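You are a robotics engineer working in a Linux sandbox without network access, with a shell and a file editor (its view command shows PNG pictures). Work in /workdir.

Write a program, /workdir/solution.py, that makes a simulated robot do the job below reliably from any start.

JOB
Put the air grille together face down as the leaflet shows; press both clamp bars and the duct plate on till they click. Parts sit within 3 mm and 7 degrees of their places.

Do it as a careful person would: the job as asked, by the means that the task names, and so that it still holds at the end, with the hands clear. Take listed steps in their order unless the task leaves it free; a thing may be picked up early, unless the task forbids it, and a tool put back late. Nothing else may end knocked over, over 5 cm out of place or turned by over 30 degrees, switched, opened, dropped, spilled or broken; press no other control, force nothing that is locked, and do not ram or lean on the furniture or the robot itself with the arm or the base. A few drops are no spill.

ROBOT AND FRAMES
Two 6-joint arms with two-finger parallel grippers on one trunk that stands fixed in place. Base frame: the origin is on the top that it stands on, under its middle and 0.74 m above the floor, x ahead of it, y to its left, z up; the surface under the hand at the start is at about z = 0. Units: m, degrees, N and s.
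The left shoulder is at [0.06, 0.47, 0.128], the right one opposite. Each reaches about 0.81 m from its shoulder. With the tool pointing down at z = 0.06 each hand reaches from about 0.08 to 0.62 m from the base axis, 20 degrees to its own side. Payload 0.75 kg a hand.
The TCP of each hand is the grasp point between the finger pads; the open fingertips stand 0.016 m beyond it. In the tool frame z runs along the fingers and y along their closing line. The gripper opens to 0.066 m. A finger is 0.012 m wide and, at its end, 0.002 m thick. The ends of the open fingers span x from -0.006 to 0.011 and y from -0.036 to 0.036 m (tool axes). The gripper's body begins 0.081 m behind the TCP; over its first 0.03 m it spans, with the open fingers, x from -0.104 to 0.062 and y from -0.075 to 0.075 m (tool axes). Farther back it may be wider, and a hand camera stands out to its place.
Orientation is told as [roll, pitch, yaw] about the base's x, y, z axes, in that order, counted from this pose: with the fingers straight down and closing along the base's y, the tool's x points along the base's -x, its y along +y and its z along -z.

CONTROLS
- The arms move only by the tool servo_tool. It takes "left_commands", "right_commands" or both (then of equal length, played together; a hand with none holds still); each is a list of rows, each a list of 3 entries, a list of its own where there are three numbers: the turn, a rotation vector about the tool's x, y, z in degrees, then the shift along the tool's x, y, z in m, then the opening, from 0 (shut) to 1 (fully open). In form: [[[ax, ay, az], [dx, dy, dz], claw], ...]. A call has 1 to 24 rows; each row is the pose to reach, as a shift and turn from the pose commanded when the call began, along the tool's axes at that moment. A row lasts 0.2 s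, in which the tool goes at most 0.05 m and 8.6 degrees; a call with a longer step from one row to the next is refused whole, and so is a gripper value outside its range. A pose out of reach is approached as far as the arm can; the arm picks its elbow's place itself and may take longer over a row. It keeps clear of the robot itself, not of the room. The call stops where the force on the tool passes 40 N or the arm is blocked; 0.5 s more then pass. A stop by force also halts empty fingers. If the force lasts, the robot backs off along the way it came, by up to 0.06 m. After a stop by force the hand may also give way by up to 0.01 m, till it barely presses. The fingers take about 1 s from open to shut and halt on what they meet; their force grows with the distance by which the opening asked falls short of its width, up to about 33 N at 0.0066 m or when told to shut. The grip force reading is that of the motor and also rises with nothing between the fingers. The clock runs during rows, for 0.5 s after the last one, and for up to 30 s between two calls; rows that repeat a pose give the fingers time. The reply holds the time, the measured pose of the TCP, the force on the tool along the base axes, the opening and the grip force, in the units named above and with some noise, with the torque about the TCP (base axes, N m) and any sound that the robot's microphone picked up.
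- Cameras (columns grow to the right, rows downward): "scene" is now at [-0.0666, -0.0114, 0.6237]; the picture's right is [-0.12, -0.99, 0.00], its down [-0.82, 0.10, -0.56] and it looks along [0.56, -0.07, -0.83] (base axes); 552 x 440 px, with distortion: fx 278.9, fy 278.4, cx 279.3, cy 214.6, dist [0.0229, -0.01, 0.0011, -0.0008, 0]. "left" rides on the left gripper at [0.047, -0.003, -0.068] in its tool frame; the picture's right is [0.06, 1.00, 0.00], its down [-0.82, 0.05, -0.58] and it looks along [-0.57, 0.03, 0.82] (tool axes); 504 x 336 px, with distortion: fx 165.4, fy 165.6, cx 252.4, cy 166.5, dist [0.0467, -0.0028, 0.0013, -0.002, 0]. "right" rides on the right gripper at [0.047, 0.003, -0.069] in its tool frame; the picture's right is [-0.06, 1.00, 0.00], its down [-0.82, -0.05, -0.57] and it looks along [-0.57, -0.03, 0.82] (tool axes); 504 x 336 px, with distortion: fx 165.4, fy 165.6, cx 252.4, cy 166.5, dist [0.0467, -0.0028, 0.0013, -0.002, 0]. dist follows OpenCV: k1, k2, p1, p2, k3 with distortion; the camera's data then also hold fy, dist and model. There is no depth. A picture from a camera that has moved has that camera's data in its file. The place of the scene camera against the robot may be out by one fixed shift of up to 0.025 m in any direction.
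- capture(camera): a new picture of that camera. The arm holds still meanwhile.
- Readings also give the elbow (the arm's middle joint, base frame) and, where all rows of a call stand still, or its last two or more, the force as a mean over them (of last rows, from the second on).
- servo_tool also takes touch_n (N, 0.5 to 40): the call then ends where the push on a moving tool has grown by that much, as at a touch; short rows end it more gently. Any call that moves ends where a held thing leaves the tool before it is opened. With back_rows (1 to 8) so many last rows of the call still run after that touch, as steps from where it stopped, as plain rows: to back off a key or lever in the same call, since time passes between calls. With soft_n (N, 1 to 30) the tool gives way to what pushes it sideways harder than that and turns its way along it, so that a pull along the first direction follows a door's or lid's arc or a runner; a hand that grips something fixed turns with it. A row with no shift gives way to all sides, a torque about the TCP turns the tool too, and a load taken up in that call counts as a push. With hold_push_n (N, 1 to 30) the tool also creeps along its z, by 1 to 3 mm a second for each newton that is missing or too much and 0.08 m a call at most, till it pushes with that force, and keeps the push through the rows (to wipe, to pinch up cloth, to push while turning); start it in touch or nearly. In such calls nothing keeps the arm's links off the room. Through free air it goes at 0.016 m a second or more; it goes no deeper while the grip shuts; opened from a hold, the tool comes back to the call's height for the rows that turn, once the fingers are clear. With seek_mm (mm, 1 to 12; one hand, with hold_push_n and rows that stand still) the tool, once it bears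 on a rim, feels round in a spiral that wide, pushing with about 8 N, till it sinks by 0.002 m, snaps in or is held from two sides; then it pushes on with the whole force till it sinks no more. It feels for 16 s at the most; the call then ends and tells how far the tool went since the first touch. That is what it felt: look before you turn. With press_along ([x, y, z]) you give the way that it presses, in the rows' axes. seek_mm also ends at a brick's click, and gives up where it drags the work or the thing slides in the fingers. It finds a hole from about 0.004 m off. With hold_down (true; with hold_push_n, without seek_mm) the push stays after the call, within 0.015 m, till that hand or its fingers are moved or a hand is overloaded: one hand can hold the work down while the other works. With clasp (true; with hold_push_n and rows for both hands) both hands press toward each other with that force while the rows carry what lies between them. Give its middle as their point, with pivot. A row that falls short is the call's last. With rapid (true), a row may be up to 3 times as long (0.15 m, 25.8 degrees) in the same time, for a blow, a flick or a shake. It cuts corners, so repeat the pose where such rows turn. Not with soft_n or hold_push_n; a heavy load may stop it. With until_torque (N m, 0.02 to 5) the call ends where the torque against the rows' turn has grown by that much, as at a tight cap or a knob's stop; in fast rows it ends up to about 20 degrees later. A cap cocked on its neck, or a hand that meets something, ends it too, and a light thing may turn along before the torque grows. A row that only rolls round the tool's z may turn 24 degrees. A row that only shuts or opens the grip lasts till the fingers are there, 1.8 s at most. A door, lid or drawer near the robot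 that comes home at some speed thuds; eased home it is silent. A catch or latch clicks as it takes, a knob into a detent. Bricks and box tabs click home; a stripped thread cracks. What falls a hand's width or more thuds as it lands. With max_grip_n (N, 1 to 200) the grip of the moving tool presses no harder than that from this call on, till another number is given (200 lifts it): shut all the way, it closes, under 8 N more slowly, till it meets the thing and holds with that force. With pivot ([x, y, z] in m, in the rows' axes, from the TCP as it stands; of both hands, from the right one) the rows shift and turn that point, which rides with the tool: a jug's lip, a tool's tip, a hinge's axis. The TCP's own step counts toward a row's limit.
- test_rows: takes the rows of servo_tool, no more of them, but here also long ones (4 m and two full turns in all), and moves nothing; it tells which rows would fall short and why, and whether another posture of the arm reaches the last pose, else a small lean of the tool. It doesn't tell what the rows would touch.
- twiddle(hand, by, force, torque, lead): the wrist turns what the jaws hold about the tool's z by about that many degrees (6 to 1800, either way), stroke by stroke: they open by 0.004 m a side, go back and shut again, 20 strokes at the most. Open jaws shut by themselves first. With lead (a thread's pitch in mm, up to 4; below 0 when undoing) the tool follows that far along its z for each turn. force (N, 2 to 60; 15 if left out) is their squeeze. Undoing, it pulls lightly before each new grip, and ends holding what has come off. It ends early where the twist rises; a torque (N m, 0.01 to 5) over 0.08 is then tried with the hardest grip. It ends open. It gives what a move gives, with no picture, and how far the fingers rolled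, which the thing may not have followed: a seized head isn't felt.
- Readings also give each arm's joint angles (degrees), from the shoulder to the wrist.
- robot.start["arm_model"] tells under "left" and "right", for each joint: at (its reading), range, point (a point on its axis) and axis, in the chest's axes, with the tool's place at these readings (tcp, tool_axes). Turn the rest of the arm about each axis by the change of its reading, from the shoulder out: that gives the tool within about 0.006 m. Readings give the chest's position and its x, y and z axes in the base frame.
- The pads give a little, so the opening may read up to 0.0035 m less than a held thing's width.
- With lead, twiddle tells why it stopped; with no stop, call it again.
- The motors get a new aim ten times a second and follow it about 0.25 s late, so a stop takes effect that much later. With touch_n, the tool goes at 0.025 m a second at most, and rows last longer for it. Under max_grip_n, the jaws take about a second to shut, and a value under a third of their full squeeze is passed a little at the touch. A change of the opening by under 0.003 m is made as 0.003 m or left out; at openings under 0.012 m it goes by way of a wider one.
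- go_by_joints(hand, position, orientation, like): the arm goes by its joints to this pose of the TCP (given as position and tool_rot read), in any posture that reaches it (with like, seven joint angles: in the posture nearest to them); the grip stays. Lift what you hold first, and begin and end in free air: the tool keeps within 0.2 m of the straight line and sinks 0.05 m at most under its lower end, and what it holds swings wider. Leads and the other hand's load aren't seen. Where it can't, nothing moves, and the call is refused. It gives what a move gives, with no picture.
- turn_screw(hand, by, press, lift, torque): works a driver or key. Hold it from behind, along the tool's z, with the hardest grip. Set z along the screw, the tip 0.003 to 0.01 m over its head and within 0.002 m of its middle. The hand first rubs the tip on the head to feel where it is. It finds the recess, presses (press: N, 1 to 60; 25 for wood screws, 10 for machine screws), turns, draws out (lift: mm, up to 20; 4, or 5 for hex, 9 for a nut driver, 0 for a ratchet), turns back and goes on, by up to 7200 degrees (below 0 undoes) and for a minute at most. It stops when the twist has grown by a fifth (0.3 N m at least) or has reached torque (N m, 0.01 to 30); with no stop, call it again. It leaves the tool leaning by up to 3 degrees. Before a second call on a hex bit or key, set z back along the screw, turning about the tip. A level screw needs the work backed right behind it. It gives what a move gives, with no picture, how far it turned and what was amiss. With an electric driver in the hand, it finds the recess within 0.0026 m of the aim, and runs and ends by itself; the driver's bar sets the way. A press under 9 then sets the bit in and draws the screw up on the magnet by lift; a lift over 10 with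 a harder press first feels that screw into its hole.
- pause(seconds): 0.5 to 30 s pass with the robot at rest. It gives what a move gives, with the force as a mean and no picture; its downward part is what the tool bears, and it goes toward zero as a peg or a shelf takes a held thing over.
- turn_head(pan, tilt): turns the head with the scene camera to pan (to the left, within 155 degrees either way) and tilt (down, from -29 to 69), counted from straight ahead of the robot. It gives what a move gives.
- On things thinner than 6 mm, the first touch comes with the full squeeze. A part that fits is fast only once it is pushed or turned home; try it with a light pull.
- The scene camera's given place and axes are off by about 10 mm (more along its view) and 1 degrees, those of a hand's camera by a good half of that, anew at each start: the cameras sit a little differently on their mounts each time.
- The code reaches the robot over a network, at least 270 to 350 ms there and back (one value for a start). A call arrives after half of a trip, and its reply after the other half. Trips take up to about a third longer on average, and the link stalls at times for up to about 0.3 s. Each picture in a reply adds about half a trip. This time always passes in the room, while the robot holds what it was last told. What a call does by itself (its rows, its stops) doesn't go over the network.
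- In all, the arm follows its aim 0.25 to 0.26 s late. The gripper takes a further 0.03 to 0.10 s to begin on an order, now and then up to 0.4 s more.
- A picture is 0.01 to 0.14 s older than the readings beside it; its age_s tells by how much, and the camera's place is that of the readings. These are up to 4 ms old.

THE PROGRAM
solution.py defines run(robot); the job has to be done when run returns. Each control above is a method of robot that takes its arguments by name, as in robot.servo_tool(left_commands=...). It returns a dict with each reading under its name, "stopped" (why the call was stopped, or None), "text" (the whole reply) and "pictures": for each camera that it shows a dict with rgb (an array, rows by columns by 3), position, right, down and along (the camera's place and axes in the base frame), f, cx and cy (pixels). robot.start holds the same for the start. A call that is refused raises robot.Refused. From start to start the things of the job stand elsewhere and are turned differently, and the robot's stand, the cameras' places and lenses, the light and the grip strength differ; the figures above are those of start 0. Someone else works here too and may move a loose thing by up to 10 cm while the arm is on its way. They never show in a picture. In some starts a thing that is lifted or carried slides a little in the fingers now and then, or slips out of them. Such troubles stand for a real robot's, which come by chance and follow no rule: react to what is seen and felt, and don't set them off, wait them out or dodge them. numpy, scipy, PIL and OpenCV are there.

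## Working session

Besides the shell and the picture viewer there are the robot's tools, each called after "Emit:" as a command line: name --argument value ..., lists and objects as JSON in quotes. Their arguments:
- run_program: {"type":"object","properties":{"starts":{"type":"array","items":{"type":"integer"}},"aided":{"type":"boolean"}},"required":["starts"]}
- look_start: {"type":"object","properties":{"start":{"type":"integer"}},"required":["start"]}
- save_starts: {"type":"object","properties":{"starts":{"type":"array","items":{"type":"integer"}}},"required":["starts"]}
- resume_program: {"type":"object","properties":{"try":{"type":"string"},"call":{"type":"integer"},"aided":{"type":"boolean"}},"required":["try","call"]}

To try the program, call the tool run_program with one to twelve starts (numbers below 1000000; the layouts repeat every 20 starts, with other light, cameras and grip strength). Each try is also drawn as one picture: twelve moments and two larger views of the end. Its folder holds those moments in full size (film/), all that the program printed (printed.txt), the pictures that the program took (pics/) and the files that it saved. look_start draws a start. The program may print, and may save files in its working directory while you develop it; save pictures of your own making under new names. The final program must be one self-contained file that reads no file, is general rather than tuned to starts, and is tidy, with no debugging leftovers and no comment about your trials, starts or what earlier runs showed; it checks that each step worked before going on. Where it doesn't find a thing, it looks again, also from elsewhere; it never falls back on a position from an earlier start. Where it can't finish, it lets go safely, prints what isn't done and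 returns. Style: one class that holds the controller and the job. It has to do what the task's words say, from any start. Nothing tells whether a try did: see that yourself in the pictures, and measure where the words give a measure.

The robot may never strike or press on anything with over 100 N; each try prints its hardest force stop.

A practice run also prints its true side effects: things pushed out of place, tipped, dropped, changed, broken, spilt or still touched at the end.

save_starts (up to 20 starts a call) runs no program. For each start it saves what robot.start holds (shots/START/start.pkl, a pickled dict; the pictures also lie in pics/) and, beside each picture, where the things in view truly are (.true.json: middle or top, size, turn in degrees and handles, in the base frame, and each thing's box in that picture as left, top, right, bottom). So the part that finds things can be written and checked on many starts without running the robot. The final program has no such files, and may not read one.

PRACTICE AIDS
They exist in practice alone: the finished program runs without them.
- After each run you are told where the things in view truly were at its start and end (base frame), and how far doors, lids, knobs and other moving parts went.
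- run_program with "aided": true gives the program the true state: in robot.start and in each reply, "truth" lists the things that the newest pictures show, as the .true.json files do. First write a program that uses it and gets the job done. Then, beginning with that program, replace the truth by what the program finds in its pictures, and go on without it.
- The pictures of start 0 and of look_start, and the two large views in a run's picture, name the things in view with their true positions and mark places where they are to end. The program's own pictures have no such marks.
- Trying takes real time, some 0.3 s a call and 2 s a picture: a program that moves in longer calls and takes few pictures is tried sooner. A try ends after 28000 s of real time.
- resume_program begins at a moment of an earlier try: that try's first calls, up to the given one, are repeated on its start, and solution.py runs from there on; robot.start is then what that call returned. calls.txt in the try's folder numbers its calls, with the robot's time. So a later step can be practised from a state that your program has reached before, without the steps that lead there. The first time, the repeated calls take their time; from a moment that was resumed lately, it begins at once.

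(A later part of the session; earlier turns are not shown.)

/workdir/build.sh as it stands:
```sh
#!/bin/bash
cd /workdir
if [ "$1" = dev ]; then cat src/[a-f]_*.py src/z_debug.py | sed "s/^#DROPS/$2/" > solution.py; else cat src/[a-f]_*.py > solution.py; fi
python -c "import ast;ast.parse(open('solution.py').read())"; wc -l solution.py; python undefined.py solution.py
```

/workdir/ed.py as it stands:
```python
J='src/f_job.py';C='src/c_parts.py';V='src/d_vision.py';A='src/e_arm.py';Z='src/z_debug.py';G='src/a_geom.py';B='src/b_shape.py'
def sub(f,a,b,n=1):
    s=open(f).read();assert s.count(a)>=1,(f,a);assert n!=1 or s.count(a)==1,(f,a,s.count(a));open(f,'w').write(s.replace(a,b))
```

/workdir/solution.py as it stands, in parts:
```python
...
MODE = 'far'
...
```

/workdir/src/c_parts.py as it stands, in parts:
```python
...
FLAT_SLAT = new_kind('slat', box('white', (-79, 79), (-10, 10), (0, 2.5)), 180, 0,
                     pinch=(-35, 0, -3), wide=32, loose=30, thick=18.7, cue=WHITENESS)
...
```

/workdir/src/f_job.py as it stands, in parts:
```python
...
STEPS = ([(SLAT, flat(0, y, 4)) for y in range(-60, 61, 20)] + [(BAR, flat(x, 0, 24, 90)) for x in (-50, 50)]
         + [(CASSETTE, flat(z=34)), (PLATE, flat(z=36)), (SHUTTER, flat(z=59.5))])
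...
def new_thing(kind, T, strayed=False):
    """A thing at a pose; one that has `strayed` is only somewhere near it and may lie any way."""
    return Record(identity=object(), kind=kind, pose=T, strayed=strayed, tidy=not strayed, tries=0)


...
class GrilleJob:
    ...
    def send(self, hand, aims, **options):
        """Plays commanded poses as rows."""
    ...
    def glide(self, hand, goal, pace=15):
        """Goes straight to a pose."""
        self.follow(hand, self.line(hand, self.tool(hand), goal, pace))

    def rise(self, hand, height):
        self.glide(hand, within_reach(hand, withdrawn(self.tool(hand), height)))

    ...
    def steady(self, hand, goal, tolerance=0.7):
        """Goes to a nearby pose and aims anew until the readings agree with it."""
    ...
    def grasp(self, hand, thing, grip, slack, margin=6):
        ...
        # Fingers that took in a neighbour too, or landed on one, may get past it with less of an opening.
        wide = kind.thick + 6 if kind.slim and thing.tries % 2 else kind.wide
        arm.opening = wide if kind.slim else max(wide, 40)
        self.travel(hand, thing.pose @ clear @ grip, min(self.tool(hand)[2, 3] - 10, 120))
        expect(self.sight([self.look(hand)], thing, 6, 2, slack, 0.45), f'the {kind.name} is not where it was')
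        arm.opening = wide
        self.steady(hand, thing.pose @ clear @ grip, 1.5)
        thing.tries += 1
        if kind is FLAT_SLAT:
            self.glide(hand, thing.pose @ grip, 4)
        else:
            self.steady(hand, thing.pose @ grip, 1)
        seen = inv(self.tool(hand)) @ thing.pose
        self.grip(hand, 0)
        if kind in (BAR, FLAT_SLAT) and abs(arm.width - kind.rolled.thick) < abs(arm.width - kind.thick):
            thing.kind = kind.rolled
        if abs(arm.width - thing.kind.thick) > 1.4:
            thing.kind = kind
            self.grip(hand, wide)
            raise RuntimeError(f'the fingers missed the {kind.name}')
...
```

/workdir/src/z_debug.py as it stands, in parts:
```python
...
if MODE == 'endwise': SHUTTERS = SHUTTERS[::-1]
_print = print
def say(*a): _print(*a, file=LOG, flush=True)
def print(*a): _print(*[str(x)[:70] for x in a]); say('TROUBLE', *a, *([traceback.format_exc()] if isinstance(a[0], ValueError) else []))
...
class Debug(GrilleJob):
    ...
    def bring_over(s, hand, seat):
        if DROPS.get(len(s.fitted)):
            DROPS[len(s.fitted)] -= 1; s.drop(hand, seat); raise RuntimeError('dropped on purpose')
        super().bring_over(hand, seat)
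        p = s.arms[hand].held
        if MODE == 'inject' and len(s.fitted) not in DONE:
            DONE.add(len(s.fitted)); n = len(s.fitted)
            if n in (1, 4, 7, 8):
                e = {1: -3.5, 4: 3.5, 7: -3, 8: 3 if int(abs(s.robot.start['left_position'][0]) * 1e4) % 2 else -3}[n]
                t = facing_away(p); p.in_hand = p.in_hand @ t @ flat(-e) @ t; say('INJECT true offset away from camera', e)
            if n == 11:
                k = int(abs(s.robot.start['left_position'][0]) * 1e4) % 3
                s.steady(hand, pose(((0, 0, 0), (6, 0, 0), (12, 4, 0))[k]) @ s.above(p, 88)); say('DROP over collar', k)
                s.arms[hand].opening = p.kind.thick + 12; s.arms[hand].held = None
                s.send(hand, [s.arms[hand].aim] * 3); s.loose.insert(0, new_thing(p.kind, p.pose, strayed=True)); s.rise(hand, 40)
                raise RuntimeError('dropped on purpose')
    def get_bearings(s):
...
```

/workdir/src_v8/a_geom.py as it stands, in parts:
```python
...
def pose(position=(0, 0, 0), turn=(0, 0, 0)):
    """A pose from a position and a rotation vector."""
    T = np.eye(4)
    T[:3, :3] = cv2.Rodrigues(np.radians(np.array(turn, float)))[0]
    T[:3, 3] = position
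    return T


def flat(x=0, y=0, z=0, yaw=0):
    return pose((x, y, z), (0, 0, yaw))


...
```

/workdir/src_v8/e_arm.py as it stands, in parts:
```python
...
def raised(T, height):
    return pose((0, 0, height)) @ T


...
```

```bash
cd /workdir; for s in 403 406 407; do grep -h "FAR\|PLAN.*SHUTTER\|HUNT.*SHUTTER" runs/038_start$s/dev.txt | cut -c1-150 | tail -4; done; echo; grep -n "TROUBLE\|HUNT\|PLAN\|grip left 0\|!!\|CHECK" runs/038_start400/dev.txt | cut -c1-190 | sed -n '5,120p'; cat u3.py
```

```text
PLAN left ENDWISE_SHUTTER 0 lean 30 at [ 548.2  325.5    9.    -0.    -1.1 -102.1] tidy False
FAR 624.5380535668679 -12.142533835957959 90 [ 670.3  338.5   -0.3   -0.1   -0.1 -102.1]
>> HUNT True SHUTTER [670.4 339.7  17.9] yaw -103 tilt 2 truth [666. 336.  19.] yaw 77.0 tilt 0
PLAN left ENDWISE_SHUTTER 11 lean 20 at [ 670.2  338.8   -0.2   -0.1   -0.8 -101.8] tidy False
PLAN left ENDWISE_SHUTTER 0 lean 30 at [ 538.2  287.5   10.     0.2   -1.2 -138. ] tidy False
FAR 612.2665016828275 -14.731413076569634 55 [ 651.9  315.3    1.    -0.     0.1 -139.8]
>> HUNT True SHUTTER [652.2 315.8  20.7] yaw -139 tilt 2 truth [651. 318.  19.] yaw 41.0 tilt 0
PLAN left SHUTTER 11 lean 25 at [ 652.5  314.2    2.3    0.8    0.1 -139.1] tidy False
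PLAN left ENDWISE_SHUTTER 0 lean 30 at [537.1 354.4   9.4   0.6  -0.4 -64.9] tidy False
FAR 607.9182144538275 -9.965752105012069 125 [657.7 364.9   0.5  -0.   -0.  -65. ]
>> HUNT True SHUTTER [659.1 364.8  19.3] yaw -65 tilt 1 truth [665. 350.  19.] yaw 113.0 tilt 0
PLAN left SHUTTER 11 lean 20 at [659.7 365.7   2.2  -0.5   0.2 -65. ] tidy False

48:PLAN left SLAT 0 lean 10 at [229.5 267.9   9.7   0.    0.  -89.8] tidy True
51:  grip left 0 -> 1.8 #69 32.5
52:  #71 servo_tool !! ['stopped in row 5 (left hand): the held thing left the tool; the commanded pose is now the measured one'] {}
53:TROUBLE stopped in row 5 (left hand): the held thing left the tool; the commanded pose is now the measured one
64:>> HUNT True FLAT_SLAT [241.1 283.1  14.5] yaw -90 tilt 29 truth [237. 285.  16.] yaw -90.0 tilt 123
67:PLAN left FLAT_SLAT 0 lean 0 at [241.9 282.5  17.8 -22.8  23.3 -88. ] tidy False
70:  grip left 0 -> 4.2 #89 33.1
72:TROUBLE the fingers missed the slat
83:>> HUNT True FLAT_SLAT [234.4 279.7  13.5] yaw -90 tilt 26 truth [231. 283.  16.] yaw -90.0 tilt 123
86:PLAN left FLAT_SLAT 0 lean 0 at [235.4 281.1  16.  -19.9  20.2 -88.1] tidy False
89:  grip left 0 -> 3.6 #108 32.5
91:TROUBLE the fingers missed the slat
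102:>> HUNT True FLAT_SLAT [227.4 279.4  14.2] yaw -89 tilt 27 truth [224. 283.  16.] yaw -89.0 tilt 123
105:PLAN left FLAT_SLAT 0 lean 0 at [229.  280.3  16.7 -20.8  21.5 -87.5] tidy False
108:  grip left 0 -> 3.4 #127 33.1
110:TROUBLE the fingers missed the slat
117:PLAN left SLAT 0 lean 10 at [262.5 266.8  10.6   0.    0.  -88.3] tidy True
120:  grip left 0 -> 1.8 #140 32.6
141:   CHECK slat [ 0.   0.1 -0.  -0.1 -0.  -0.2] truth [0.8 0.6 0. ] yaw 0 tilt 0 True
144:PLAN left SLAT 1 lean 10 at [291.2 268.3  11.    0.    0.  -88.3] tidy True
147:  grip left 0 -> 1.8 #162 33.0
168:   CHECK slat [-0.   0.4 -0.   0.5 -0.1 -0. ] truth [0.9 0.7 0. ] yaw 0 tilt 0 True
171:PLAN left SLAT 2 lean 10 at [319.6 269.3  10.8   0.    0.  -88.3] tidy True
174:  grip left 0 -> 1.8 #185 32.9
175:  #187 servo_tool !! ['stopped in row 6 (left hand): the held thing left the tool; the commanded pose is now the measured one'] {}
176:TROUBLE stopped in row 6 (left hand): the held thing left the tool; the commanded pose is now the measured one
187:>> HUNT True SLAT [235.6 267.4  19.8] yaw -89 tilt 0 truth [231. 267.  19.] yaw -89.0 tilt 0
190:PLAN left SLAT 2 lean 10 at [235.2 265.2  10.6  -0.4  -0.  -88.3] tidy False
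193:  grip left 0 -> 1.8 #205 32.7
214:   CHECK slat [ 0.   0.1 -0.  -0.1 -0.1  0. ] truth [1.  0.8 0. ] yaw 0 tilt 0 True
217:PLAN left SLAT 3 lean 10 at [348.  270.6  10.8   0.    0.  -88.3] tidy True
220:  grip left 0 -> 1.8 #232 33.0
245:   CHECK slat [ 0.   0.1 -0.  -0.1 -0.1 -0. ] truth [-1.   0.1  0. ] yaw 0 tilt 0 True
248:PLAN left SLAT 4 lean 10 at [374.5 272.2  10.3   0.    0.  -88.4] tidy True
251:  grip left 0 -> 1.8 #265 32.8
272:   CHECK slat [ 0.   0.1 -0.  -0.1 -0.  -0. ] truth [0.1 0.1 0. ] yaw 0 tilt 0 True
281:>> HUNT True SLAT [326.4 295.9  20. ] yaw -91 tilt 1 truth [322. 295.  19.] yaw -91.0 tilt 0
284:PLAN left SLAT 5 lean 10 at [326.3 295.4  12.2   1.3  -0.7 -91.1] tidy False
287:  grip left 0 -> 1.8 #297 33.1
308:   CHECK slat [ 0.  -0.1 -0.   0.1 -0.1 -0.1] truth [0.2 0.2 0. ] yaw 0 tilt 0 True
315:>> HUNT True FLAT_SLAT [217.5 278.4  14.5] yaw -88 tilt 29 truth [214. 281.  16.] yaw -89.0 tilt 123
318:PLAN left FLAT_SLAT 6 lean 0 at [219.7 278.9  19.1 -22.2  22.6 -86.7] tidy False
321:  grip left 0 -> 0.0 #328 25.7
323:TROUBLE the fingers missed the slat
334:>> HUNT True FLAT_SLAT [216.6 277.6  14.4] yaw -88 tilt 27 truth [213. 281.  16.] yaw -88.0 tilt 123
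337:PLAN left FLAT_SLAT 6 lean 0 at [218.3 278.2  18.2 -21.2  21.3 -86.7] tidy False
340:  grip left 0 -> 0.0 #347 23.9
342:TROUBLE the fingers missed the slat
353:>> HUNT True FLAT_SLAT [214.7 276.8  13.9] yaw -88 tilt 29 truth [211. 281.  16.] yaw -88.0 tilt 123
356:PLAN left FLAT_SLAT 6 lean 0 at [216.5 278.   18.2 -22.4  22.7 -86.5] tidy False
359:  grip left 0 -> 0.0 #366 25.6
361:TROUBLE the fingers missed the slat
372:>> HUNT True FLAT_SLAT [209.5 276.8  14.8] yaw -88 tilt 29 truth [206. 280.  16.] yaw -88.0 tilt 123
375:PLAN left FLAT_SLAT 6 lean 0 at [211.7 277.1  18.6 -22.3  22.8 -86.2] tidy False
378:  grip left 0 -> 0.0 #387 25.0
380:TROUBLE the fingers missed the slat
391:>> HUNT True FLAT_SLAT [202.3 276.2  14.7] yaw -88 tilt 30 truth [199. 279.  16.] yaw -88.0 tilt 123
394:PLAN left FLAT_SLAT 6 lean 0 at [204.6 276.4  19.  -23.2  23.6 -85.6] tidy False
397:  grip left 0 -> 0.0 #406 23.3
399:TROUBLE the fingers missed the slat
410:>> HUNT True FLAT_SLAT [202.6 276.4  14.1] yaw -88 tilt 29 truth [199. 280.  16.] yaw -88.0 tilt 123
413:PLAN left FLAT_SLAT 6 lean 0 at [205.2 276.7  19.  -22.2  22.5 -85.8] tidy False
416:  grip left 0 -> 0.0 #425 23.2
418:TROUBLE the fingers missed the slat
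429:>> HUNT True FLAT_SLAT [203.1 274.6  14.4] yaw -88 tilt 29 truth [200. 278.  16.] yaw -88.0 tilt 123
432:PLAN left FLAT_SLAT 6 lean 0 at [205.6 275.2  18.8 -22.9  23.  -85.8] tidy False
435:  grip left 0 -> 0.0 #445 23.3
437:TROUBLE the fingers missed the slat
448:>> HUNT True FLAT_SLAT [202.4 274.8  14.7] yaw -88 tilt 29 truth [199. 278.  16.] yaw -88.0 tilt 123
451:PLAN left FLAT_SLAT 6 lean 0 at [205.1 275.2  18.6 -22.7  23.  -85.9] tidy False
454:  grip left 0 -> 0.0 #464 25.9
456:TROUBLE the fingers missed the slat
467:>> HUNT True FLAT_SLAT [202.4 275.1  14.5] yaw -88 tilt 30 truth [199. 278.  16.] yaw -88.0 tilt 123
470:PLAN left FLAT_SLAT 6 lean 0 at [204.9 275.3  18.9 -22.8  23.2 -85.9] tidy False
473:  grip left 0 -> 0.0 #486 26.3
475:TROUBLE the fingers missed the slat
486:>> HUNT True FLAT_SLAT [202.3 275.1  14.6] yaw -88 tilt 30 truth [199. 278.  16.] yaw -88.0 tilt 123
489:PLAN left FLAT_SLAT 6 lean 0 at [204.7 275.7  18.7 -23.   23.1 -85.8] tidy False
492:  grip left 0 -> 0.0 #505 25.5
494:TROUBLE the fingers missed the slat
496:TROUBLE Not fitted: slat, clamp bar, clamp bar, filter cassette, duct plate, draught shutter
from dev import *
ims=[]
for r,ids in eval(sys.argv[1]):
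    S=loadrun(r)
    for i in ids: ims.append(show(viewof(S[i]),[] if 'raw' in sys.argv else fitsof(S[i]),s=float(sys.argv[3]),gamma=.8,crop=eval(sys.argv[4]),text=f'{r} {i}'))
stack(ims,'v/a.png',int(sys.argv[2]))
```

```bash
cd /workdir && sed -n 53,72p runs/038_start400/dev.txt | cut -c1-170; sed -n 309,323p runs/038_start400/dev.txt | cut -c1-170; a=$(sed -n 53,70p runs/038_start400/dev.txt | grep "  look" | awk '{print $2}' | tail -5 | tr '\n' ','); b=$(sed -n 309,321p runs/038_start400/dev.txt | grep "  look" | awk '{print $2}' | tail -2 | tr '\n' ','); python u3.py "[('038_start400',[$a]),('038_start400',[$b])]" 3 1.7 "(110,0,410,220)"
```

```text
TROUBLE stopped in row 5 (left hand): the held thing left the tool; the commanded pose is now the measured one
>> free_hands [] {'let_go': False} #71
>> find_frame [] {} #74
  look 15 left #76 t=191.9 real=152
   search FRAME 120 sc 0.75 d [-0.4 -1.5 -1.5  0.3  0.1 -0.3] [0.51, 0.45] 3.7s
  look 16 left #79 t=205.3 real=161
  look 17 left #81 t=209.2 real=163
  look 18 left #83 t=212.9 real=165
   search FRAME 9 sc 0.56 d [ 0.2 -4.1  3.4 -0.   0.3  0.5] [] 1.1s
   search SLAT 120 sc 0.47 d [-55.9 -12.    1.6  11.5   0.4  -1.1] [0.27, 0.26] 9.5s
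   search FLAT_SLAT 120 sc 0.78 d [-55.7  -9.8  13.4 -29.4   0.9  -0.7] [0.59, 0.51] 9.2s
>> HUNT True FLAT_SLAT [241.1 283.1  14.5] yaw -90 tilt 29 truth [237. 285.  16.] yaw -90.0 tilt 123
  look 19 left #85 t=239.2 real=194
   search FLAT_SLAT 20 sc 0.90 d [ 0.6 -1.   4.5 -0.  -0.2 -0.5] [0.72] 0.2s
PLAN left FLAT_SLAT 0 lean 0 at [241.9 282.5  17.8 -22.8  23.3 -88. ] tidy False
  look 20 left #87 t=241.9 real=196
   search FLAT_SLAT 6 sc 0.86 d [-0.7  0.3  0.1 -0.  -0.1  0.1] [] 0.2s
  grip left 0 -> 4.2 #89 33.1
  grip left 32 -> 29.2 #90 0.0
TROUBLE the fingers missed the slat
  look 87 left #318 t=770.2 real=558
  look 88 left #320 t=774.0 real=559
  look 89 left #322 t=777.7 real=561
   search FRAME 9 sc 0.51 d [ 5.6 -6.3 -0.5  0.1  0.1  0.5] [] 2.0s
   search SLAT 120 sc 0.53 d [  2.3 -14.7   1.5   5.5   1.7   1.2] [0.49, 0.48] 11.0s
   search FLAT_SLAT 120 sc 0.80 d [  2.1 -12.5  13.4 -28.6   0.8   1.1] [0.69, 0.64] 10.5s
>> HUNT True FLAT_SLAT [217.5 278.4  14.5] yaw -88 tilt 29 truth [214. 281.  16.] yaw -89.0 tilt 123
  look 90 left #324 t=807.5 real=594
   search FLAT_SLAT 20 sc 0.87 d [-0.5 -0.3  6.4 -0.  -0.2 -0.6] [0.61] 0.2s
PLAN left FLAT_SLAT 6 lean 0 at [219.7 278.9  19.1 -22.2  22.6 -86.7] tidy False
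  look 91 left #326 t=810.3 real=595
   search FLAT_SLAT 6 sc 0.84 d [-0.6  0.3 -0.5 -0.  -0.3  0.1] [] 0.2s
  grip left 0 -> 0.0 #328 25.7
  grip left 24.7 -> 22.6 #329 0.0
TROUBLE the fingers missed the slat
```

View /workdir/v/a.png

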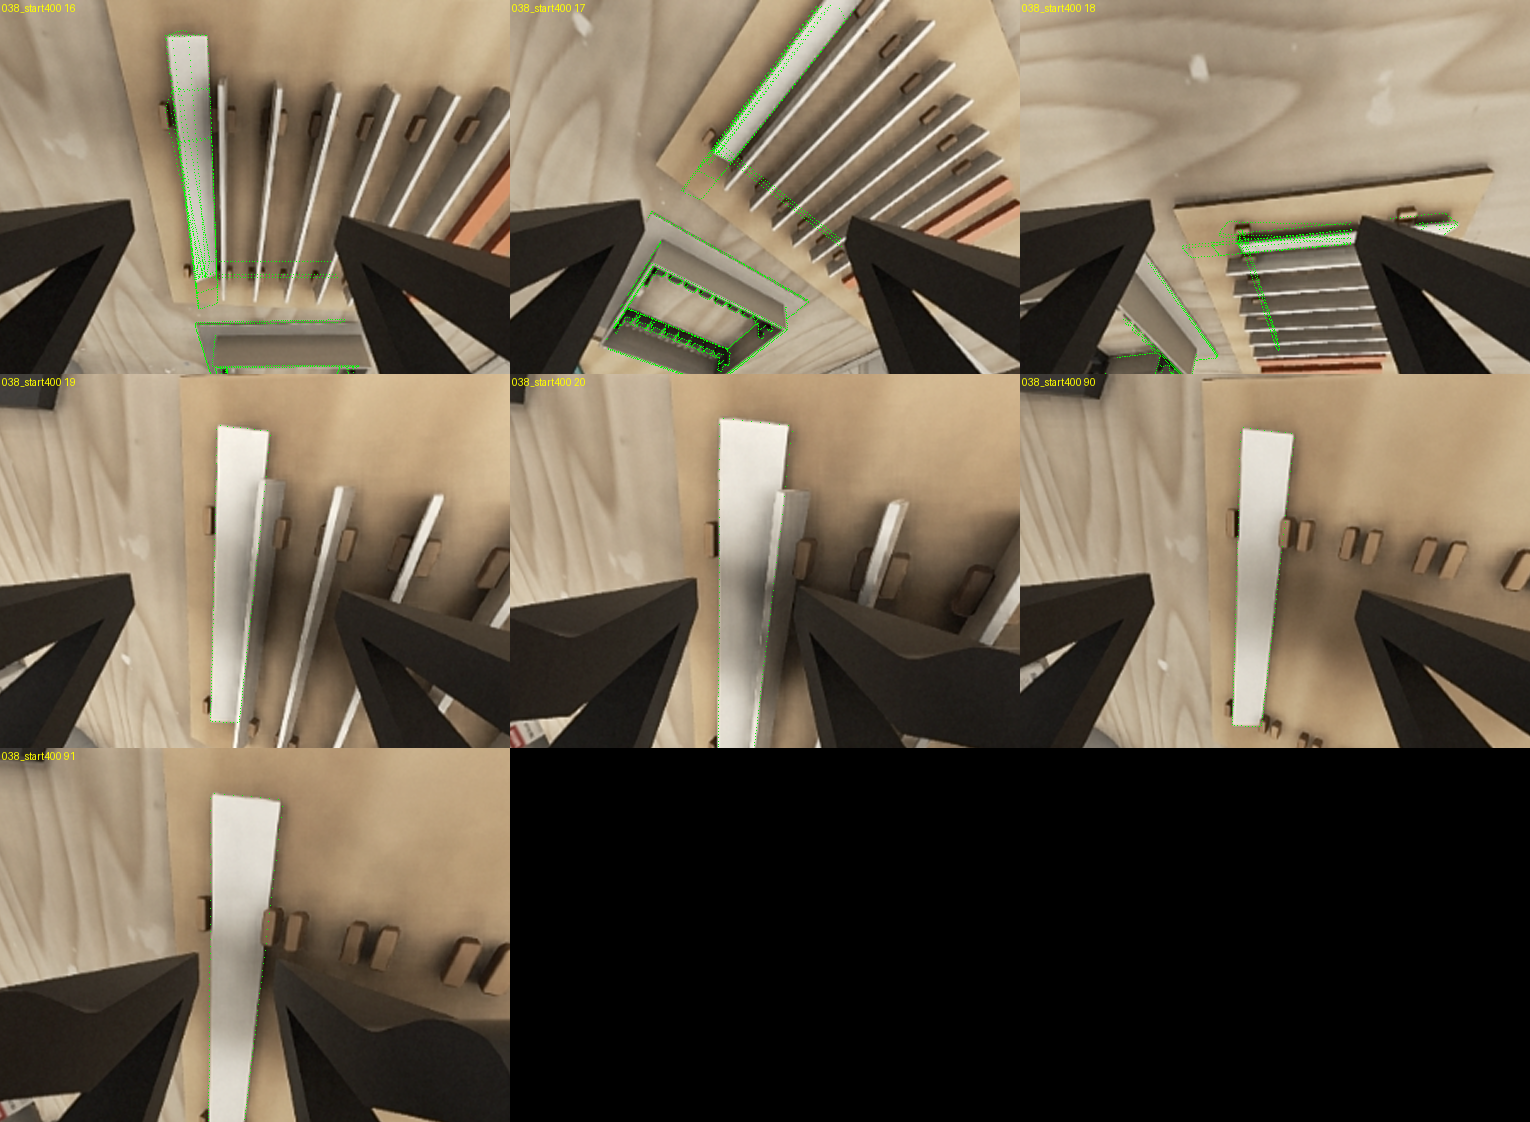

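```bash
cd /workdir && for f in runs/0[23]*/dev.txt; do awk -v f=$(basename $(dirname $f)) '/^PLAN .* FLAT_SLAT/{p=$0; w=1} w&&/grip (left|right) 0 ->/{print f, p, "=>", $5; w=0}' $f; done | grep -v 038_start400 | cut -c1-150 | tail -60
```

```text
025_start60 PLAN right FLAT_SLAT 1 lean 0 at [290.1  48.7  25.2  21.9  -8.9 123.5] tidy False => 18.9
025_start60 PLAN left FLAT_SLAT 4 lean 0 at [355.9 191.1  14.7  21.5  21.8  92.4] tidy False => 0.0
025_start60 PLAN left FLAT_SLAT 4 lean 0 at [353.9 194.   13.8  18.9  18.9  92.5] tidy False => 18.9
025_start63 PLAN left FLAT_SLAT 1 lean 0 at [322.5 146.2  29.4 -17.3  -7.4 -39.6] tidy False => 18.9
025_start63 PLAN left FLAT_SLAT 4 lean 0 at [362.9 178.5  13.1   8.6   4.5 -47.4] tidy False => 18.9
025_start64 PLAN right FLAT_SLAT 1 lean 20 at [220.4  91.3  34.8 -15.5  10.6  66.3] tidy False => 18.7
025_start64 PLAN left FLAT_SLAT 3 lean 0 at [244.6 242.7  13.8 -21.7 -23.   89.6] tidy False => 18.7
025_start64 PLAN right FLAT_SLAT 4 lean 20 at [302.9  87.8  42.7  -5.6   8.3  86.2] tidy False => 18.7
025_start65 PLAN right FLAT_SLAT 4 lean 25 at [307.  102.6  37.5 -11.9 -10.3 -89.1] tidy False => 18.8
027_start120 PLAN left FLAT_SLAT 1 lean 0 at [243.9 272.1  14.1 -20.9 -23.1  88.5] tidy False => 18.9
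027_start120 PLAN right FLAT_SLAT 1 lean 25 at [156.6 217.6  -0.4   1.2   0.5 101. ] tidy False => 18.6
034_start321 PLAN left FLAT_SLAT 6 lean 0 at [399.  281.2   9.1  -4.1  -2.7  85. ] tidy False => 0.0
034_start321 PLAN left FLAT_SLAT 6 lean 0 at [397.2 281.7  10.1  -1.6  -0.8  85.4] tidy False => 18.7
034_start338 PLAN left FLAT_SLAT 4 lean 0 at [349.1 221.9  17.1   1.3   1.6  88.3] tidy False => 0.0
034_start338 PLAN left FLAT_SLAT 4 lean 0 at [349.1 221.9  17.1   0.2   0.8  88.2] tidy False => 0.0
034_start338 PLAN left FLAT_SLAT 4 lean 0 at [344.9 222.5  16.8   1.6   2.   91.2] tidy False => 19.0
037_start407 PLAN left FLAT_SLAT 6 lean 0 at [376.5 328.7  15.5  23.2 -22.3 -86.2] tidy False => 18.9
037_start407 PLAN right FLAT_SLAT 6 lean 10 at [308.3  48.3  38.2  -6.5  -6.4 -96.2] tidy False => 18.9
```

```bash
cd /workdir && python - <<'E'
from ed import *
sub(J,'''        if kind is FLAT_SLAT:
            self.glide(hand, thing.pose @ grip, 4)
''','''        if kind is FLAT_SLAT:
            # The fingertips have to stay on the ground while they shut, so each miss calls for a deeper aim.
            self.glide(hand, raised(thing.pose @ grip, -2 * min(thing.tries, 3)), 4)
''')
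sub(Z,"        super().bring_over(hand, seat)\n",'''        n = len(s.fitted)
        if MODE == 'topple' and n in (0, 3, 5, 6) and n not in DONE:
            DONE.add(n); p = s.arms[hand].held; rng = np.random.default_rng(int(abs(s.robot.start['left_position'][0]) * 1e4) + n)
            d = rng.choice((-1, 1)) * rng.uniform(6, 10)
            s.steady(hand, p.home @ flat(rng.uniform(-15, 15), d, 14, rng.uniform(-2, 2)) @ pose(turn=(-np.sign(d) * -25, 0, 0)) @ inv(p.in_hand), 1.5); say('TOPPLE', d)
            s.arms[hand].opening = 30; s.arms[hand].held = None
            s.send(hand, [s.arms[hand].aim] * 3); s.loose.insert(0, new_thing(p.kind, p.pose, strayed=True)); s.rise(hand, 40)
            raise RuntimeError('dropped on purpose')
        super().bring_over(hand, seat)
''')
sub(Z,"_print = print\n","if MODE == 'topple': STEPS = STEPS[:7]\n_print = print\n")
E
./build.sh dev "MODE = 'topple'"
```

```text
1633 solution.py
undefined []
no attr [] unused methods [] unused globals [] long []
```

Emit:
run_program --starts '[400,402,404,405]' --aided true

```text
start 400: the program ran to its end; ended at 1234 s after 487 calls; force stops 0; side effects: none; picture: runs/039_start400/film.png
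truly, at the start (base frame, m): grille frame middle [0.335, 0.02, 0.022], turned -84.0 degrees; grille slat middle [0.225, 0.27, 0.019], turned -90.0 degrees; grille slat middle [0.253, 0.27, 0.019], turned -90.0 degrees; grille slat middle [0.281, 0.27, 0.019], turned -90.0 degrees; grille slat middle [0.309, 0.27, 0.019], turned -90.0 degrees; grille slat middle [0.337, 0.27, 0.019], turned -90.0 degrees; grille slat middle [0.365, 0.27, 0.019], turned -90.0 degrees; grille slat middle [0.393, 0.27, 0.019], turned -90.0 degrees; filter cassette middle [0.237, -0.291, 0.021], turned 123.0 degrees; draught shutter middle [0.537, 0.302, 0.028], turned -70.0 degrees; clamp bar middle [0.427, 0.27, 0.014], turned 0.0 degrees; clamp bar middle [0.459, 0.27, 0.014], turned 0.0 degrees; duct plate middle [0.485, -0.225, 0.032], turned -90.0 degrees; grille slat board middle [0.38, 0.27, 0.009], turned -90.0 degrees; grille filter board middle [0.39, -0.225, 0.005], turned -90.0 degrees; air grille leaflet middle [0.676, 0.02, 0.133], turned -90.0 degrees
truly, at the end (base frame, m): grille frame middle [0.336, 0.023, 0.022], turned -83.0 degrees; grille slat middle [0.277, 0.017, 0.014], turned -84.0 degrees; grille slat middle [0.297, 0.017, 0.014], turned -84.0 degrees; grille slat middle [0.317, 0.02, 0.014], turned -84.0 degrees; grille slat middle [0.337, 0.024, 0.014], turned -84.0 degrees; grille slat middle [0.356, 0.025, 0.014], turned -84.0 degrees; grille slat middle [0.376, 0.027, 0.014], turned -83.0 degrees; grille slat middle [0.396, 0.031, 0.014], turned -83.0 degrees; filter cassette middle [0.237, -0.291, 0.021], turned 123.0 degrees; draught shutter middle [0.536, 0.302, 0.028], turned -70.0 degrees; clamp bar middle [0.426, 0.27, 0.014], turned 0.0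 degrees; clamp bar middle [0.458, 0.27, 0.014], turned 0.0 degrees; duct plate middle [0.485, -0.225, 0.032], turned -90.0 degrees; grille slat board middle [0.379, 0.27, 0.009], turned -90.0 degrees; grille filter board middle [0.39, -0.225, 0.005], turned -90.0 degrees
dropped on purpose
dropped on purpose
dropped on purpose
the fingers missed the slat
the fingers missed the slat
stopped in row 5 (left hand): the held thing left the tool; the comman
the fingers missed the slat
stopped in row 5 (left hand): the held thing left the tool; the comman
dropped on purpose
The grille is assembled.

start 402: the program ran to its end; ended at 1380 s after 517 calls; force stops 0; side effects: none; picture: runs/039_start402/film.png
truly, at the start (base frame, m): grille frame middle [0.29, 0.009, 0.022], turned -78.0 degrees; grille slat middle [0.168, 0.27, 0.019], turned -86.0 degrees; grille slat middle [0.196, 0.272, 0.019], turned -86.0 degrees; grille slat middle [0.224, 0.274, 0.019], turned -86.0 degrees; grille slat middle [0.252, 0.276, 0.019], turned -86.0 degrees; grille slat middle [0.28, 0.277, 0.019], turned -86.0 degrees; grille slat middle [0.308, 0.279, 0.019], turned -86.0 degrees; grille slat middle [0.336, 0.281, 0.019], turned -86.0 degrees; filter cassette middle [0.247, -0.25, 0.021], turned -89.0 degrees; draught shutter middle [0.46, 0.288, 0.028], turned -86.0 degrees; clamp bar middle [0.37, 0.283, 0.014], turned 4.0 degrees; clamp bar middle [0.402, 0.285, 0.014], turned 4.0 degrees; duct plate middle [0.442, -0.247, 0.032], turned -89.0 degrees; grille filter board middle [0.347, -0.249, 0.005], turned -89.0 degrees; grille slat board middle [0.323, 0.28, 0.009], turned -86.0 degrees; air grille leaflet middle [0.628, 0.002, 0.133], turned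 -89.0 degrees
truly, at the end (base frame, m): grille frame middle [0.288, 0.011, 0.022], turned -77.0 degrees; grille slat middle [0.327, 0.019, 0.014], turned 103.0 degrees; grille slat middle [0.23, -0.003, 0.014], turned -77.0 degrees; grille slat middle [0.25, 0.001, 0.014], turned -77.0 degrees; grille slat middle [0.269, 0.005, 0.014], turned -77.0 degrees; grille slat middle [0.347, 0.024, 0.014], turned -78.0 degrees; grille slat middle [0.288, 0.011, 0.014], turned -78.0 degrees; grille slat middle [0.307, 0.016, 0.014], turned -77.0 degrees; filter cassette middle [0.247, -0.25, 0.021], turned -89.0 degrees; draught shutter middle [0.45, 0.288, 0.028], turned -86.0 degrees; clamp bar middle [0.361, 0.282, 0.014], turned 4.0 degrees; clamp bar middle [0.393, 0.284, 0.014], turned 4.0 degrees; duct plate middle [0.442, -0.247, 0.032], turned -89.0 degrees; grille slat board middle [0.314, 0.278, 0.009], turned -86.0 degrees; grille filter board middle [0.347, -0.249, 0.005], turned -89.0 degrees
dropped on purpose
the fingers missed the slat
the fingers missed the slat
the fingers missed the slat
dropped on purpose
the fingers missed the slat
the fingers missed the slat
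the fingers missed the slat
row 22 steps farther than a row can; nothing moved
the slat did not go in
row 21 steps farther than a row can; nothing moved
The grille is assembled.

start 404: the program ran to its end; ended at 1757 s after 634 calls; force stops 0; side effects: none; picture: runs/039_start404/film.png
truly, at the start (base frame, m): grille frame middle [0.292, -0.018, 0.022], turned -83.0 degrees; grille slat middle [0.166, 0.238, 0.019], turned -89.0 degrees; grille slat middle [0.194, 0.239, 0.019], turned -89.0 degrees; grille slat middle [0.222, 0.239, 0.019], turned -89.0 degrees; grille slat middle [0.25, 0.239, 0.019], turned -89.0 degrees; grille slat middle [0.278, 0.24, 0.019], turned -89.0 degrees; grille slat middle [0.306, 0.24, 0.019], turned -89.0 degrees; grille slat middle [0.334, 0.24, 0.019], turned -89.0 degrees; filter cassette middle [0.198, -0.26, 0.021], turned -23.0 degrees; draught shutter middle [0.481, 0.264, 0.028], turned -170.0 degrees; clamp bar middle [0.368, 0.241, 0.014], turned 1.0 degrees; clamp bar middle [0.4, 0.241, 0.014], turned 1.0 degrees; duct plate middle [0.435, -0.275, 0.032], turned -90.0 degrees; grille slat board middle [0.321, 0.24, 0.009], turned -89.0 degrees; air grille leaflet middle [0.626, -0.03, 0.133], turned -90.0 degrees; grille filter board middle [0.34, -0.275, 0.005], turned -90.0 degrees
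truly, at the end (base frame, m): grille frame middle [0.293, -0.015, 0.022], turned -84.0 degrees; grille slat middle [0.234, -0.022, 0.014], turned 96.0 degrees; grille slat middle [0.254, -0.02, 0.014], turned -83.0 degrees; grille slat middle [0.274, -0.018, 0.014], turned -84.0 degrees; grille slat middle [0.293, -0.015, 0.014], turned 96.0 degrees; grille slat middle [0.313, -0.014, 0.014], turned -84.0 degrees; grille slat middle [0.333, -0.011, 0.014], turned 96.0 degrees; grille slat middle [0.353, -0.007, 0.014], turned -83.0 degrees; filter cassette middle [0.198, -0.26, 0.021], turned -23.0 degrees; draught shutter middle [0.479, 0.265, 0.028], turned -170.0 degrees; clamp bar middle [0.366, 0.241, 0.014], turned 1.0 degrees; clamp bar middle [0.398, 0.242, 0.014], turned 1.0 degrees; duct plate middle [0.435, -0.275, 0.032], turned -90.0 degrees; grille filter board middle [0.34, -0.275, 0.005], turned -90.0 degrees; grille slat board middle [0.319, 0.24, 0.009], turned -89.0 degrees
dropped on purpose
the frame is not where it was
dropped on purpose
the slat catches on the rim
stopped in row 5 (right hand): the held thing left the tool; the comma
dropped on purpose
stopped in row 6 (left hand): the held thing left the tool; the comman
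row 20 steps farther than a row can; nothing moved
The grille is assembled.

start 405: the program ran to its end; ended at 1105 s after 469 calls; force stops 0; side effects: none; picture: runs/039_start405/film.png
truly, at the start (base frame, m): grille frame middle [0.285, -0.029, 0.022], turned -90.0 degrees; grille slat middle [0.171, 0.216, 0.019], turned -89.0 degrees; grille slat middle [0.199, 0.217, 0.019], turned -89.0 degrees; grille slat middle [0.227, 0.217, 0.019], turned -89.0 degrees; grille slat middle [0.255, 0.218, 0.019], turned -89.0 degrees; grille slat middle [0.283, 0.219, 0.019], turned -89.0 degrees; grille slat middle [0.311, 0.22, 0.019], turned -89.0 degrees; grille slat middle [0.339, 0.22, 0.019], turned -89.0 degrees; filter cassette middle [0.24, -0.275, 0.021], turned -90.0 degrees; draught shutter middle [0.469, 0.32, 0.028], turned 67.0 degrees; clamp bar middle [0.372, 0.221, 0.014], turned 1.0 degrees; clamp bar middle [0.404, 0.222, 0.014], turned 1.0 degrees; duct plate middle [0.435, -0.275, 0.032], turned -90.0 degrees; grille slat board middle [0.326, 0.22, 0.009], turned -89.0 degrees; grille filter board middle [0.34, -0.275, 0.005], turned -90.0 degrees; air grille leaflet middle [0.626, -0.03, 0.133], turned -90.0 degrees
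truly, at the end (base frame, m): grille frame middle [0.287, -0.031, 0.022], turned -89.0 degrees; grille slat middle [0.227, -0.032, 0.014], turned -89.0 degrees; grille slat middle [0.247, -0.032, 0.014], turned -89.0 degrees; grille slat middle [0.267, -0.032, 0.014], turned -89.0 degrees; grille slat middle [0.287, -0.031, 0.014], turned -89.0 degrees; grille slat middle [0.307, -0.031, 0.014], turned -89.0 degrees; grille slat middle [0.327, -0.03, 0.014], turned -89.0 degrees; grille slat middle [0.347, -0.031, 0.014], turned -90.0 degrees; filter cassette middle [0.24, -0.275, 0.021], turned -90.0 degrees; draught shutter middle [0.47, 0.32, 0.028], turned 67.0 degrees; clamp bar middle [0.373, 0.222, 0.014], turned 1.0 degrees; clamp bar middle [0.405, 0.223, 0.014], turned 1.0 degrees; duct plate middle [0.435, -0.275, 0.032], turned -90.0 degrees; grille filter board middle [0.34, -0.275, 0.005], turned -90.0 degrees; grille slat board middle [0.326, 0.221, 0.009], turned -89.0 degrees
dropped on purpose
dropped on purpose
the fingers missed the slat
dropped on purpose
dropped on purpose
The grille is assembled.
```

```bash
cd /workdir; for s in 400 402 404 405; do echo == $s; awk '/HUNT/{h=$0} /^PLAN/{p=$0; w=(h!="")} w&&/grip (left|right) 0 ->/{print h; print "      ", p, "=>", $5; w=0; h=""} /TROUBLE/{print}' runs/039_start$s/dev.txt | cut -c1-130; done; for s in 402 404; do grep -B12 -A3 "steps farther" runs/039_start$s/dev.txt | grep -v "  look" | cut -c1-150; done
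```

```text
== 400
TROUBLE dropped on purpose
>> HUNT True FLAT_SLAT [208.  256.1   9.7] yaw -89 tilt 1 truth [204. 259.  11.] yaw -89.0 tilt 90
       PLAN left FLAT_SLAT 0 lean 0 at [208.1 257.2  11.3   1.3   0.3 -89. ] tidy False => 18.8
TROUBLE dropped on purpose
>> HUNT True FLAT_SLAT [302.8 262.6  14.3] yaw -89 tilt 28 truth [297. 264.  16.] yaw -90.0 tilt 57
       PLAN left FLAT_SLAT 3 lean 0 at [300.6 265.6  15.8  23.4 -20.9 -87.6] tidy False => 18.8
TROUBLE dropped on purpose
>> HUNT True FLAT_SLAT [352.6 263.6  14.9] yaw -89 tilt 29 truth [347. 264.  16.] yaw -90.0 tilt 57
       PLAN left FLAT_SLAT 5 lean 0 at [353.8 265.1  19.6 -22.8  23.3 -87.9] tidy False => 0.0
TROUBLE the fingers missed the slat
>> HUNT True FLAT_SLAT [352.5 263.3  14.7] yaw -89 tilt 29 truth [347. 264.  16.] yaw -90.0 tilt 57
       PLAN left FLAT_SLAT 5 lean 0 at [353.7 264.9  19.8 -22.9  23.3 -87.9] tidy False => 0.0
TROUBLE the fingers missed the slat
>> HUNT True FLAT_SLAT [343.2 263.8  18.6] yaw -89 tilt 1 truth [338. 264.  19.] yaw -89.0 tilt 90
       PLAN left FLAT_SLAT 5 lean 0 at [342.6 264.6  20.5   0.1   1.  -89.2] tidy False => 18.8
TROUBLE stopped in row 5 (left hand): the held thing left the tool; the commanded pose is now the measured one
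>> HUNT True FLAT_SLAT [351.2 265.1  14.4] yaw -89 tilt 28 truth [346. 266.  16.] yaw -90.0 tilt 57
       PLAN left FLAT_SLAT 5 lean 0 at [351.3 266.1  18.5 -21.6  22.  -88.1] tidy False => 0.0
TROUBLE the fingers missed the slat
>> HUNT True FLAT_SLAT [345.5 265.4  18.4] yaw -90 tilt 1 truth [340. 266.  19.] yaw -90.0 tilt 90
       PLAN left FLAT_SLAT 5 lean 0 at [344.7 266.5  20.7  -0.1   1.4 -90. ] tidy False => 18.8
TROUBLE stopped in row 5 (left hand): the held thing left the tool; the commanded pose is now the measured one
>> HUNT True SLAT [359.1 267.5  18.5] yaw -90 tilt 12 truth [351. 268.  19.] yaw -91.0 tilt 0
       PLAN left SLAT 5 lean 10 at [359.7 270.1  13.6  10.7  -8.8 -89.8] tidy False => 1.8
TROUBLE dropped on purpose
>> HUNT True FLAT_SLAT [386.4 279.1  15.2] yaw -89 tilt 28 truth [380. 279.  16.] yaw -90.0 tilt 57
       PLAN left FLAT_SLAT 6 lean 0 at [383.3 281.4  17.1  23.  -20.6 -87.5] tidy False => 18.8
TROUBLE The grille is assembled.
== 402
TROUBLE dropped on purpose
>> HUNT True FLAT_SLAT [180.6 276.3  14.4] yaw -88 tilt 20 truth [179. 278.  16.] yaw -86.0 tilt 57
       PLAN left FLAT_SLAT 0 lean 0 at [182.7 276.5  16.4 -15.8  15.3 -86.4] tidy False => 25.7
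TROUBLE the fingers missed the slat
>> HUNT True FLAT_SLAT [180.3 273.1  13.2] yaw -87 tilt 26 truth [179. 277.  16.] yaw -86.0 tilt 57
       PLAN left FLAT_SLAT 0 lean 20 at [182.2 274.5  15.3 -20.8  20.5 -85.9] tidy False => 3.8
TROUBLE the fingers missed the slat
>> HUNT True FLAT_SLAT [176.6 272.4  13.5] yaw -87 tilt 26 truth [175. 276.  16.] yaw -86.0 tilt 57
       PLAN left FLAT_SLAT 0 lean 0 at [179.2 273.4  15.5 -20.1  19.7 -85.7] tidy False => 3.4
TROUBLE the fingers missed the slat
TROUBLE dropped on purpose
>> HUNT True FLAT_SLAT [173.7 273.7  16.3] yaw -87 tilt 32 truth [172. 275.  16.] yaw -86.0 tilt 57
       PLAN left FLAT_SLAT 3 lean 0 at [175.4 273.   17.8 -25.9  24.5 -84.6] tidy False => 0.0
TROUBLE the fingers missed the slat
>> HUNT True FLAT_SLAT [173.1 271.2  13.2] yaw -87 tilt 29 truth [172. 275.  16.] yaw -86.0 tilt 57
       PLAN left FLAT_SLAT 3 lean 0 at [174.7 273.3  18.2 -22.8  22.  -85.2] tidy False => 0.0
TROUBLE the fingers missed the slat
>> HUNT True FLAT_SLAT [173.  271.   13.2] yaw -87 tilt 28 truth [171. 275.  16.] yaw -86.0 tilt 57
       PLAN left FLAT_SLAT 3 lean 0 at [175.2 272.6  17.9 -22.4  21.3 -85.3] tidy False => 0.0
TROUBLE the fingers missed the slat
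>> HUNT True FLAT_SLAT [165.3 271.3  17.3] yaw -85 tilt 2 truth [163. 273.  19.] yaw -84.0 tilt 90
       PLAN left FLAT_SLAT 5 lean 0 at [165.7 272.7  18.9  -1.2   2.  -85.2] tidy False => 18.9
TROUBLE row 22 steps farther than a row can; nothing moved
TROUBLE the slat did not go in
>> HUNT True SLAT [136.8  46.9   8.1] yaw -86 tilt 1 truth [136.  47.  10.] yaw 95.0 tilt 0
       PLAN left SLAT 5 lean 10 at [139.   48.   -0.3   1.4  -0.9 -85.5] tidy False => 1.8
>> HUNT True FLAT_SLAT [278.1 273.2  14.9] yaw -94 tilt 4 truth [273. 279.  19.] yaw -93.0 tilt 90
       PLAN left FLAT_SLAT 6 lean 0 at [274.9 277.7  19.6   3.4  -2.3 -94.1] tidy False => 18.7
TROUBLE row 21 steps farther than a row can; nothing moved
TROUBLE The grille is assembled.
== 404
TROUBLE dropped on purpose
>> HUNT True FLAT_SLAT [119.2 239.4   0.8] yaw -88 tilt 0 truth [119. 243.   2.] yaw -89.0 tilt 90
       PLAN left FLAT_SLAT 0 lean 0 at [119.9 239.5   1.   -0.1   0.1 -87.6] tidy False => 18.8
TROUBLE the frame is not where it was
>> HUNT True SLAT [105.4   2.6   9.1] yaw -82 tilt 2 truth [99.  7. 10.] yaw 97.0 tilt 180
       PLAN left SLAT 0 lean 20 at [106.7   2.4  -0.5  -1.9   1.5 -82. ] tidy False => 1.8
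TROUBLE dropped on purpose
>> HUNT True FLAT_SLAT [239.7 245.2  14.6] yaw -88 tilt 30 truth [238. 247.  16.] yaw -89.0 tilt 57
       PLAN left FLAT_SLAT 3 lean 0 at [239.3 247.4  13.8  23.9 -22.6 -86. ] tidy False => 18.8
TROUBLE the slat catches on the rim
>> HUNT True FLAT_SLAT [208.7  72.2  38.5] yaw -103 tilt 21 truth [203.  74.  39.] yaw 76.0 tilt 83
       PLAN right FLAT_SLAT 3 lean 20 at [209.2  74.3  40.4 -13.8 -19.5 -99.9] tidy False => 18.8
TROUBLE stopped in row 5 (right hand): the held thing left the tool; the commanded pose is now the measured one
>> HUNT True FLAT_SLAT [173.2  62.2   6. ] yaw -102 tilt 4 truth [168.  65.   7.] yaw 78.0 tilt 89
       PLAN right FLAT_SLAT 3 lean 0 at [ 174.9   66.     8.3    1.5    4.7 -101.1] tidy False => 18.8
TROUBLE dropped on purpose
>> HUNT True FLAT_SLAT [309.2 236.7  17.8] yaw -94 tilt 1 truth [307. 236.  19.] yaw -95.0 tilt 90
       PLAN left FLAT_SLAT 5 lean 0 at [308.9 238.8  15.9   0.2   1.  -94.3] tidy False => 18.8
TROUBLE stopped in row 6 (left hand): the held thing left the tool; the commanded pose is now the measured one
>> HUNT True FLAT_SLAT [324.3 242.1  14.9] yaw -88 tilt 29 truth [321. 241.  16.] yaw -89.0 tilt 123
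       PLAN left FLAT_SLAT 6 lean 0 at [323.4 243.8  14.9  23.7 -22.1 -85.9] tidy False => 18.9
TROUBLE row 20 steps farther than a row can; nothing moved
>> HUNT True FLAT_SLAT [274.9  -1.7  37.5] yaw -72 tilt 28 truth [268.  -3.  36.] yaw 106.0 tilt 65
       PLAN right FLAT_SLAT 6 lean 0 at [274.1  -0.4  35.8 -13.9  26.  -68. ] tidy False => 18.8
TROUBLE The grille is assembled.
== 405
TROUBLE dropped on purpose
>> HUNT True FLAT_SLAT [170.7 204.3  18.4] yaw -91 tilt 2 truth [169. 208.  19.] yaw -90.0 tilt 90
       PLAN right FLAT_SLAT 0 lean 25 at [175.1 210.6  18.4   2.1  -1.  -91.8] tidy False => 18.9
TROUBLE dropped on purpose
>> HUNT True FLAT_SLAT [245.7 219.8  15. ] yaw -90 tilt 30 truth [243. 224.  16.] yaw -89.0 tilt 57
       PLAN right FLAT_SLAT 3 lean 25 at [249.3 226.3  16.7  24.6 -22.7 -88. ] tidy False => 0.0
TROUBLE the fingers missed the slat
>> HUNT True FLAT_SLAT [245.8 220.7  15. ] yaw -90 tilt 30 truth [243. 225.  16.] yaw -89.0 tilt 57
       PLAN right FLAT_SLAT 3 lean 25 at [249.5 226.9  17.   24.6 -22.9 -88. ] tidy False => 18.7
TROUBLE dropped on purpose
>> HUNT True FLAT_SLAT [311.7 215.5  18.7] yaw -83 tilt 4 truth [309. 220.  19.] yaw -82.0 tilt 90
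       PLAN left FLAT_SLAT 5 lean 0 at [311.1 216.2  18.8   3.6  -2.8 -82.9] tidy False => 18.9
TROUBLE dropped on purpose
>> HUNT True FLAT_SLAT [344.6 224.2  18. ] yaw -98 tilt 1 truth [342. 229.  19.] yaw -97.0 tilt 90
       PLAN left FLAT_SLAT 6 lean 0 at [343.9 224.8  20.1   1.3  -0.1 -97.9] tidy False => 18.8
TROUBLE The grille is assembled.
   search FLAT_SLAT 6 sc 0.93 d [-0.7  0.2 -0.1  0.  -0.3  0.1] [] 0.3s
  grip left 0 -> 18.9 #328 33.4
>> hand_over ['left'] {} #329
   search SLAT 15 sc 0.51 d [ 2.   4.8  1.9  0.4 -0.5 -2.7] [0.54, 0.21] 0.5s
PLAN right SLAT 5 lean 20 at [288.2   4.5 132.7   2.3 -67.5 164.3] tidy False
   search SLAT 6 sc 0.74 d [-4.9  0.3  4.8 -0.  -0.1 -0.1] [0.61] 0.3s
  grip right 0 -> 2.0 #343 33.4
  grip left 30 -> 29.9 #344 0.0
TROUBLE row 22 steps farther than a row can; nothing moved
>> free_hands [] {'let_go': False} #346
>> find_frame [] {} #349
--
   search FLAT_SLAT 6 sc 0.90 d [-0.4  0.8  0.3 -0.1 -0.4  0. ] [] 0.3s
  grip left 0 -> 18.7 #442 33.0
>> hand_over ['left'] {} #443
   search SLAT 15 sc 0.65 d [ 2.7  2.8  2.1 -0.2 -0.7 -0.5] [] 0.5s
PLAN right SLAT 6 lean 20 at [287.7   5.4 130.8   1.  -69.3 165.8] tidy False
   search SLAT 6 sc 0.72 d [-4.4  0.1  3.2 -0.1 -0.1  0.1] [0.66] 0.3s
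  grip right 0 -> 2.0 #458 32.9
  grip left 30 -> 29.9 #459 0.1
TROUBLE row 21 steps farther than a row can; nothing moved
>> free_hands [] {'let_go': False} #461
>> find_frame [] {} #464
   search FLAT_SLAT 6 sc 0.87 d [-0.1  0.6  0.4  0.   0.   0.2] [] 0.2s
  grip left 0 -> 18.9 #490 32.9
>> hand_over ['left'] {} #491
   search SLAT 15 sc 0.53 d [ 2.1 -1.6  1.2  0.5  2.1 -0.7] [0.48] 0.5s
PLAN right SLAT 6 lean 20 at [288.    7.6 134.3  -2.6 -67.7 164.9] tidy False
   search SLAT 6 sc 0.63 d [-5.7  0.4  2.9 -0.   0.1  0.3] [0.46] 0.3s
  grip right 0 -> 2.0 #506 33.0
  grip left 30 -> 29.8 #507 0.1
TROUBLE row 20 steps farther than a row can; nothing moved
>> free_hands [] {'let_go': True} #509
>> put_back ['right'] {} #512
  grip right 9 -> 7.8 #522 0.1
```

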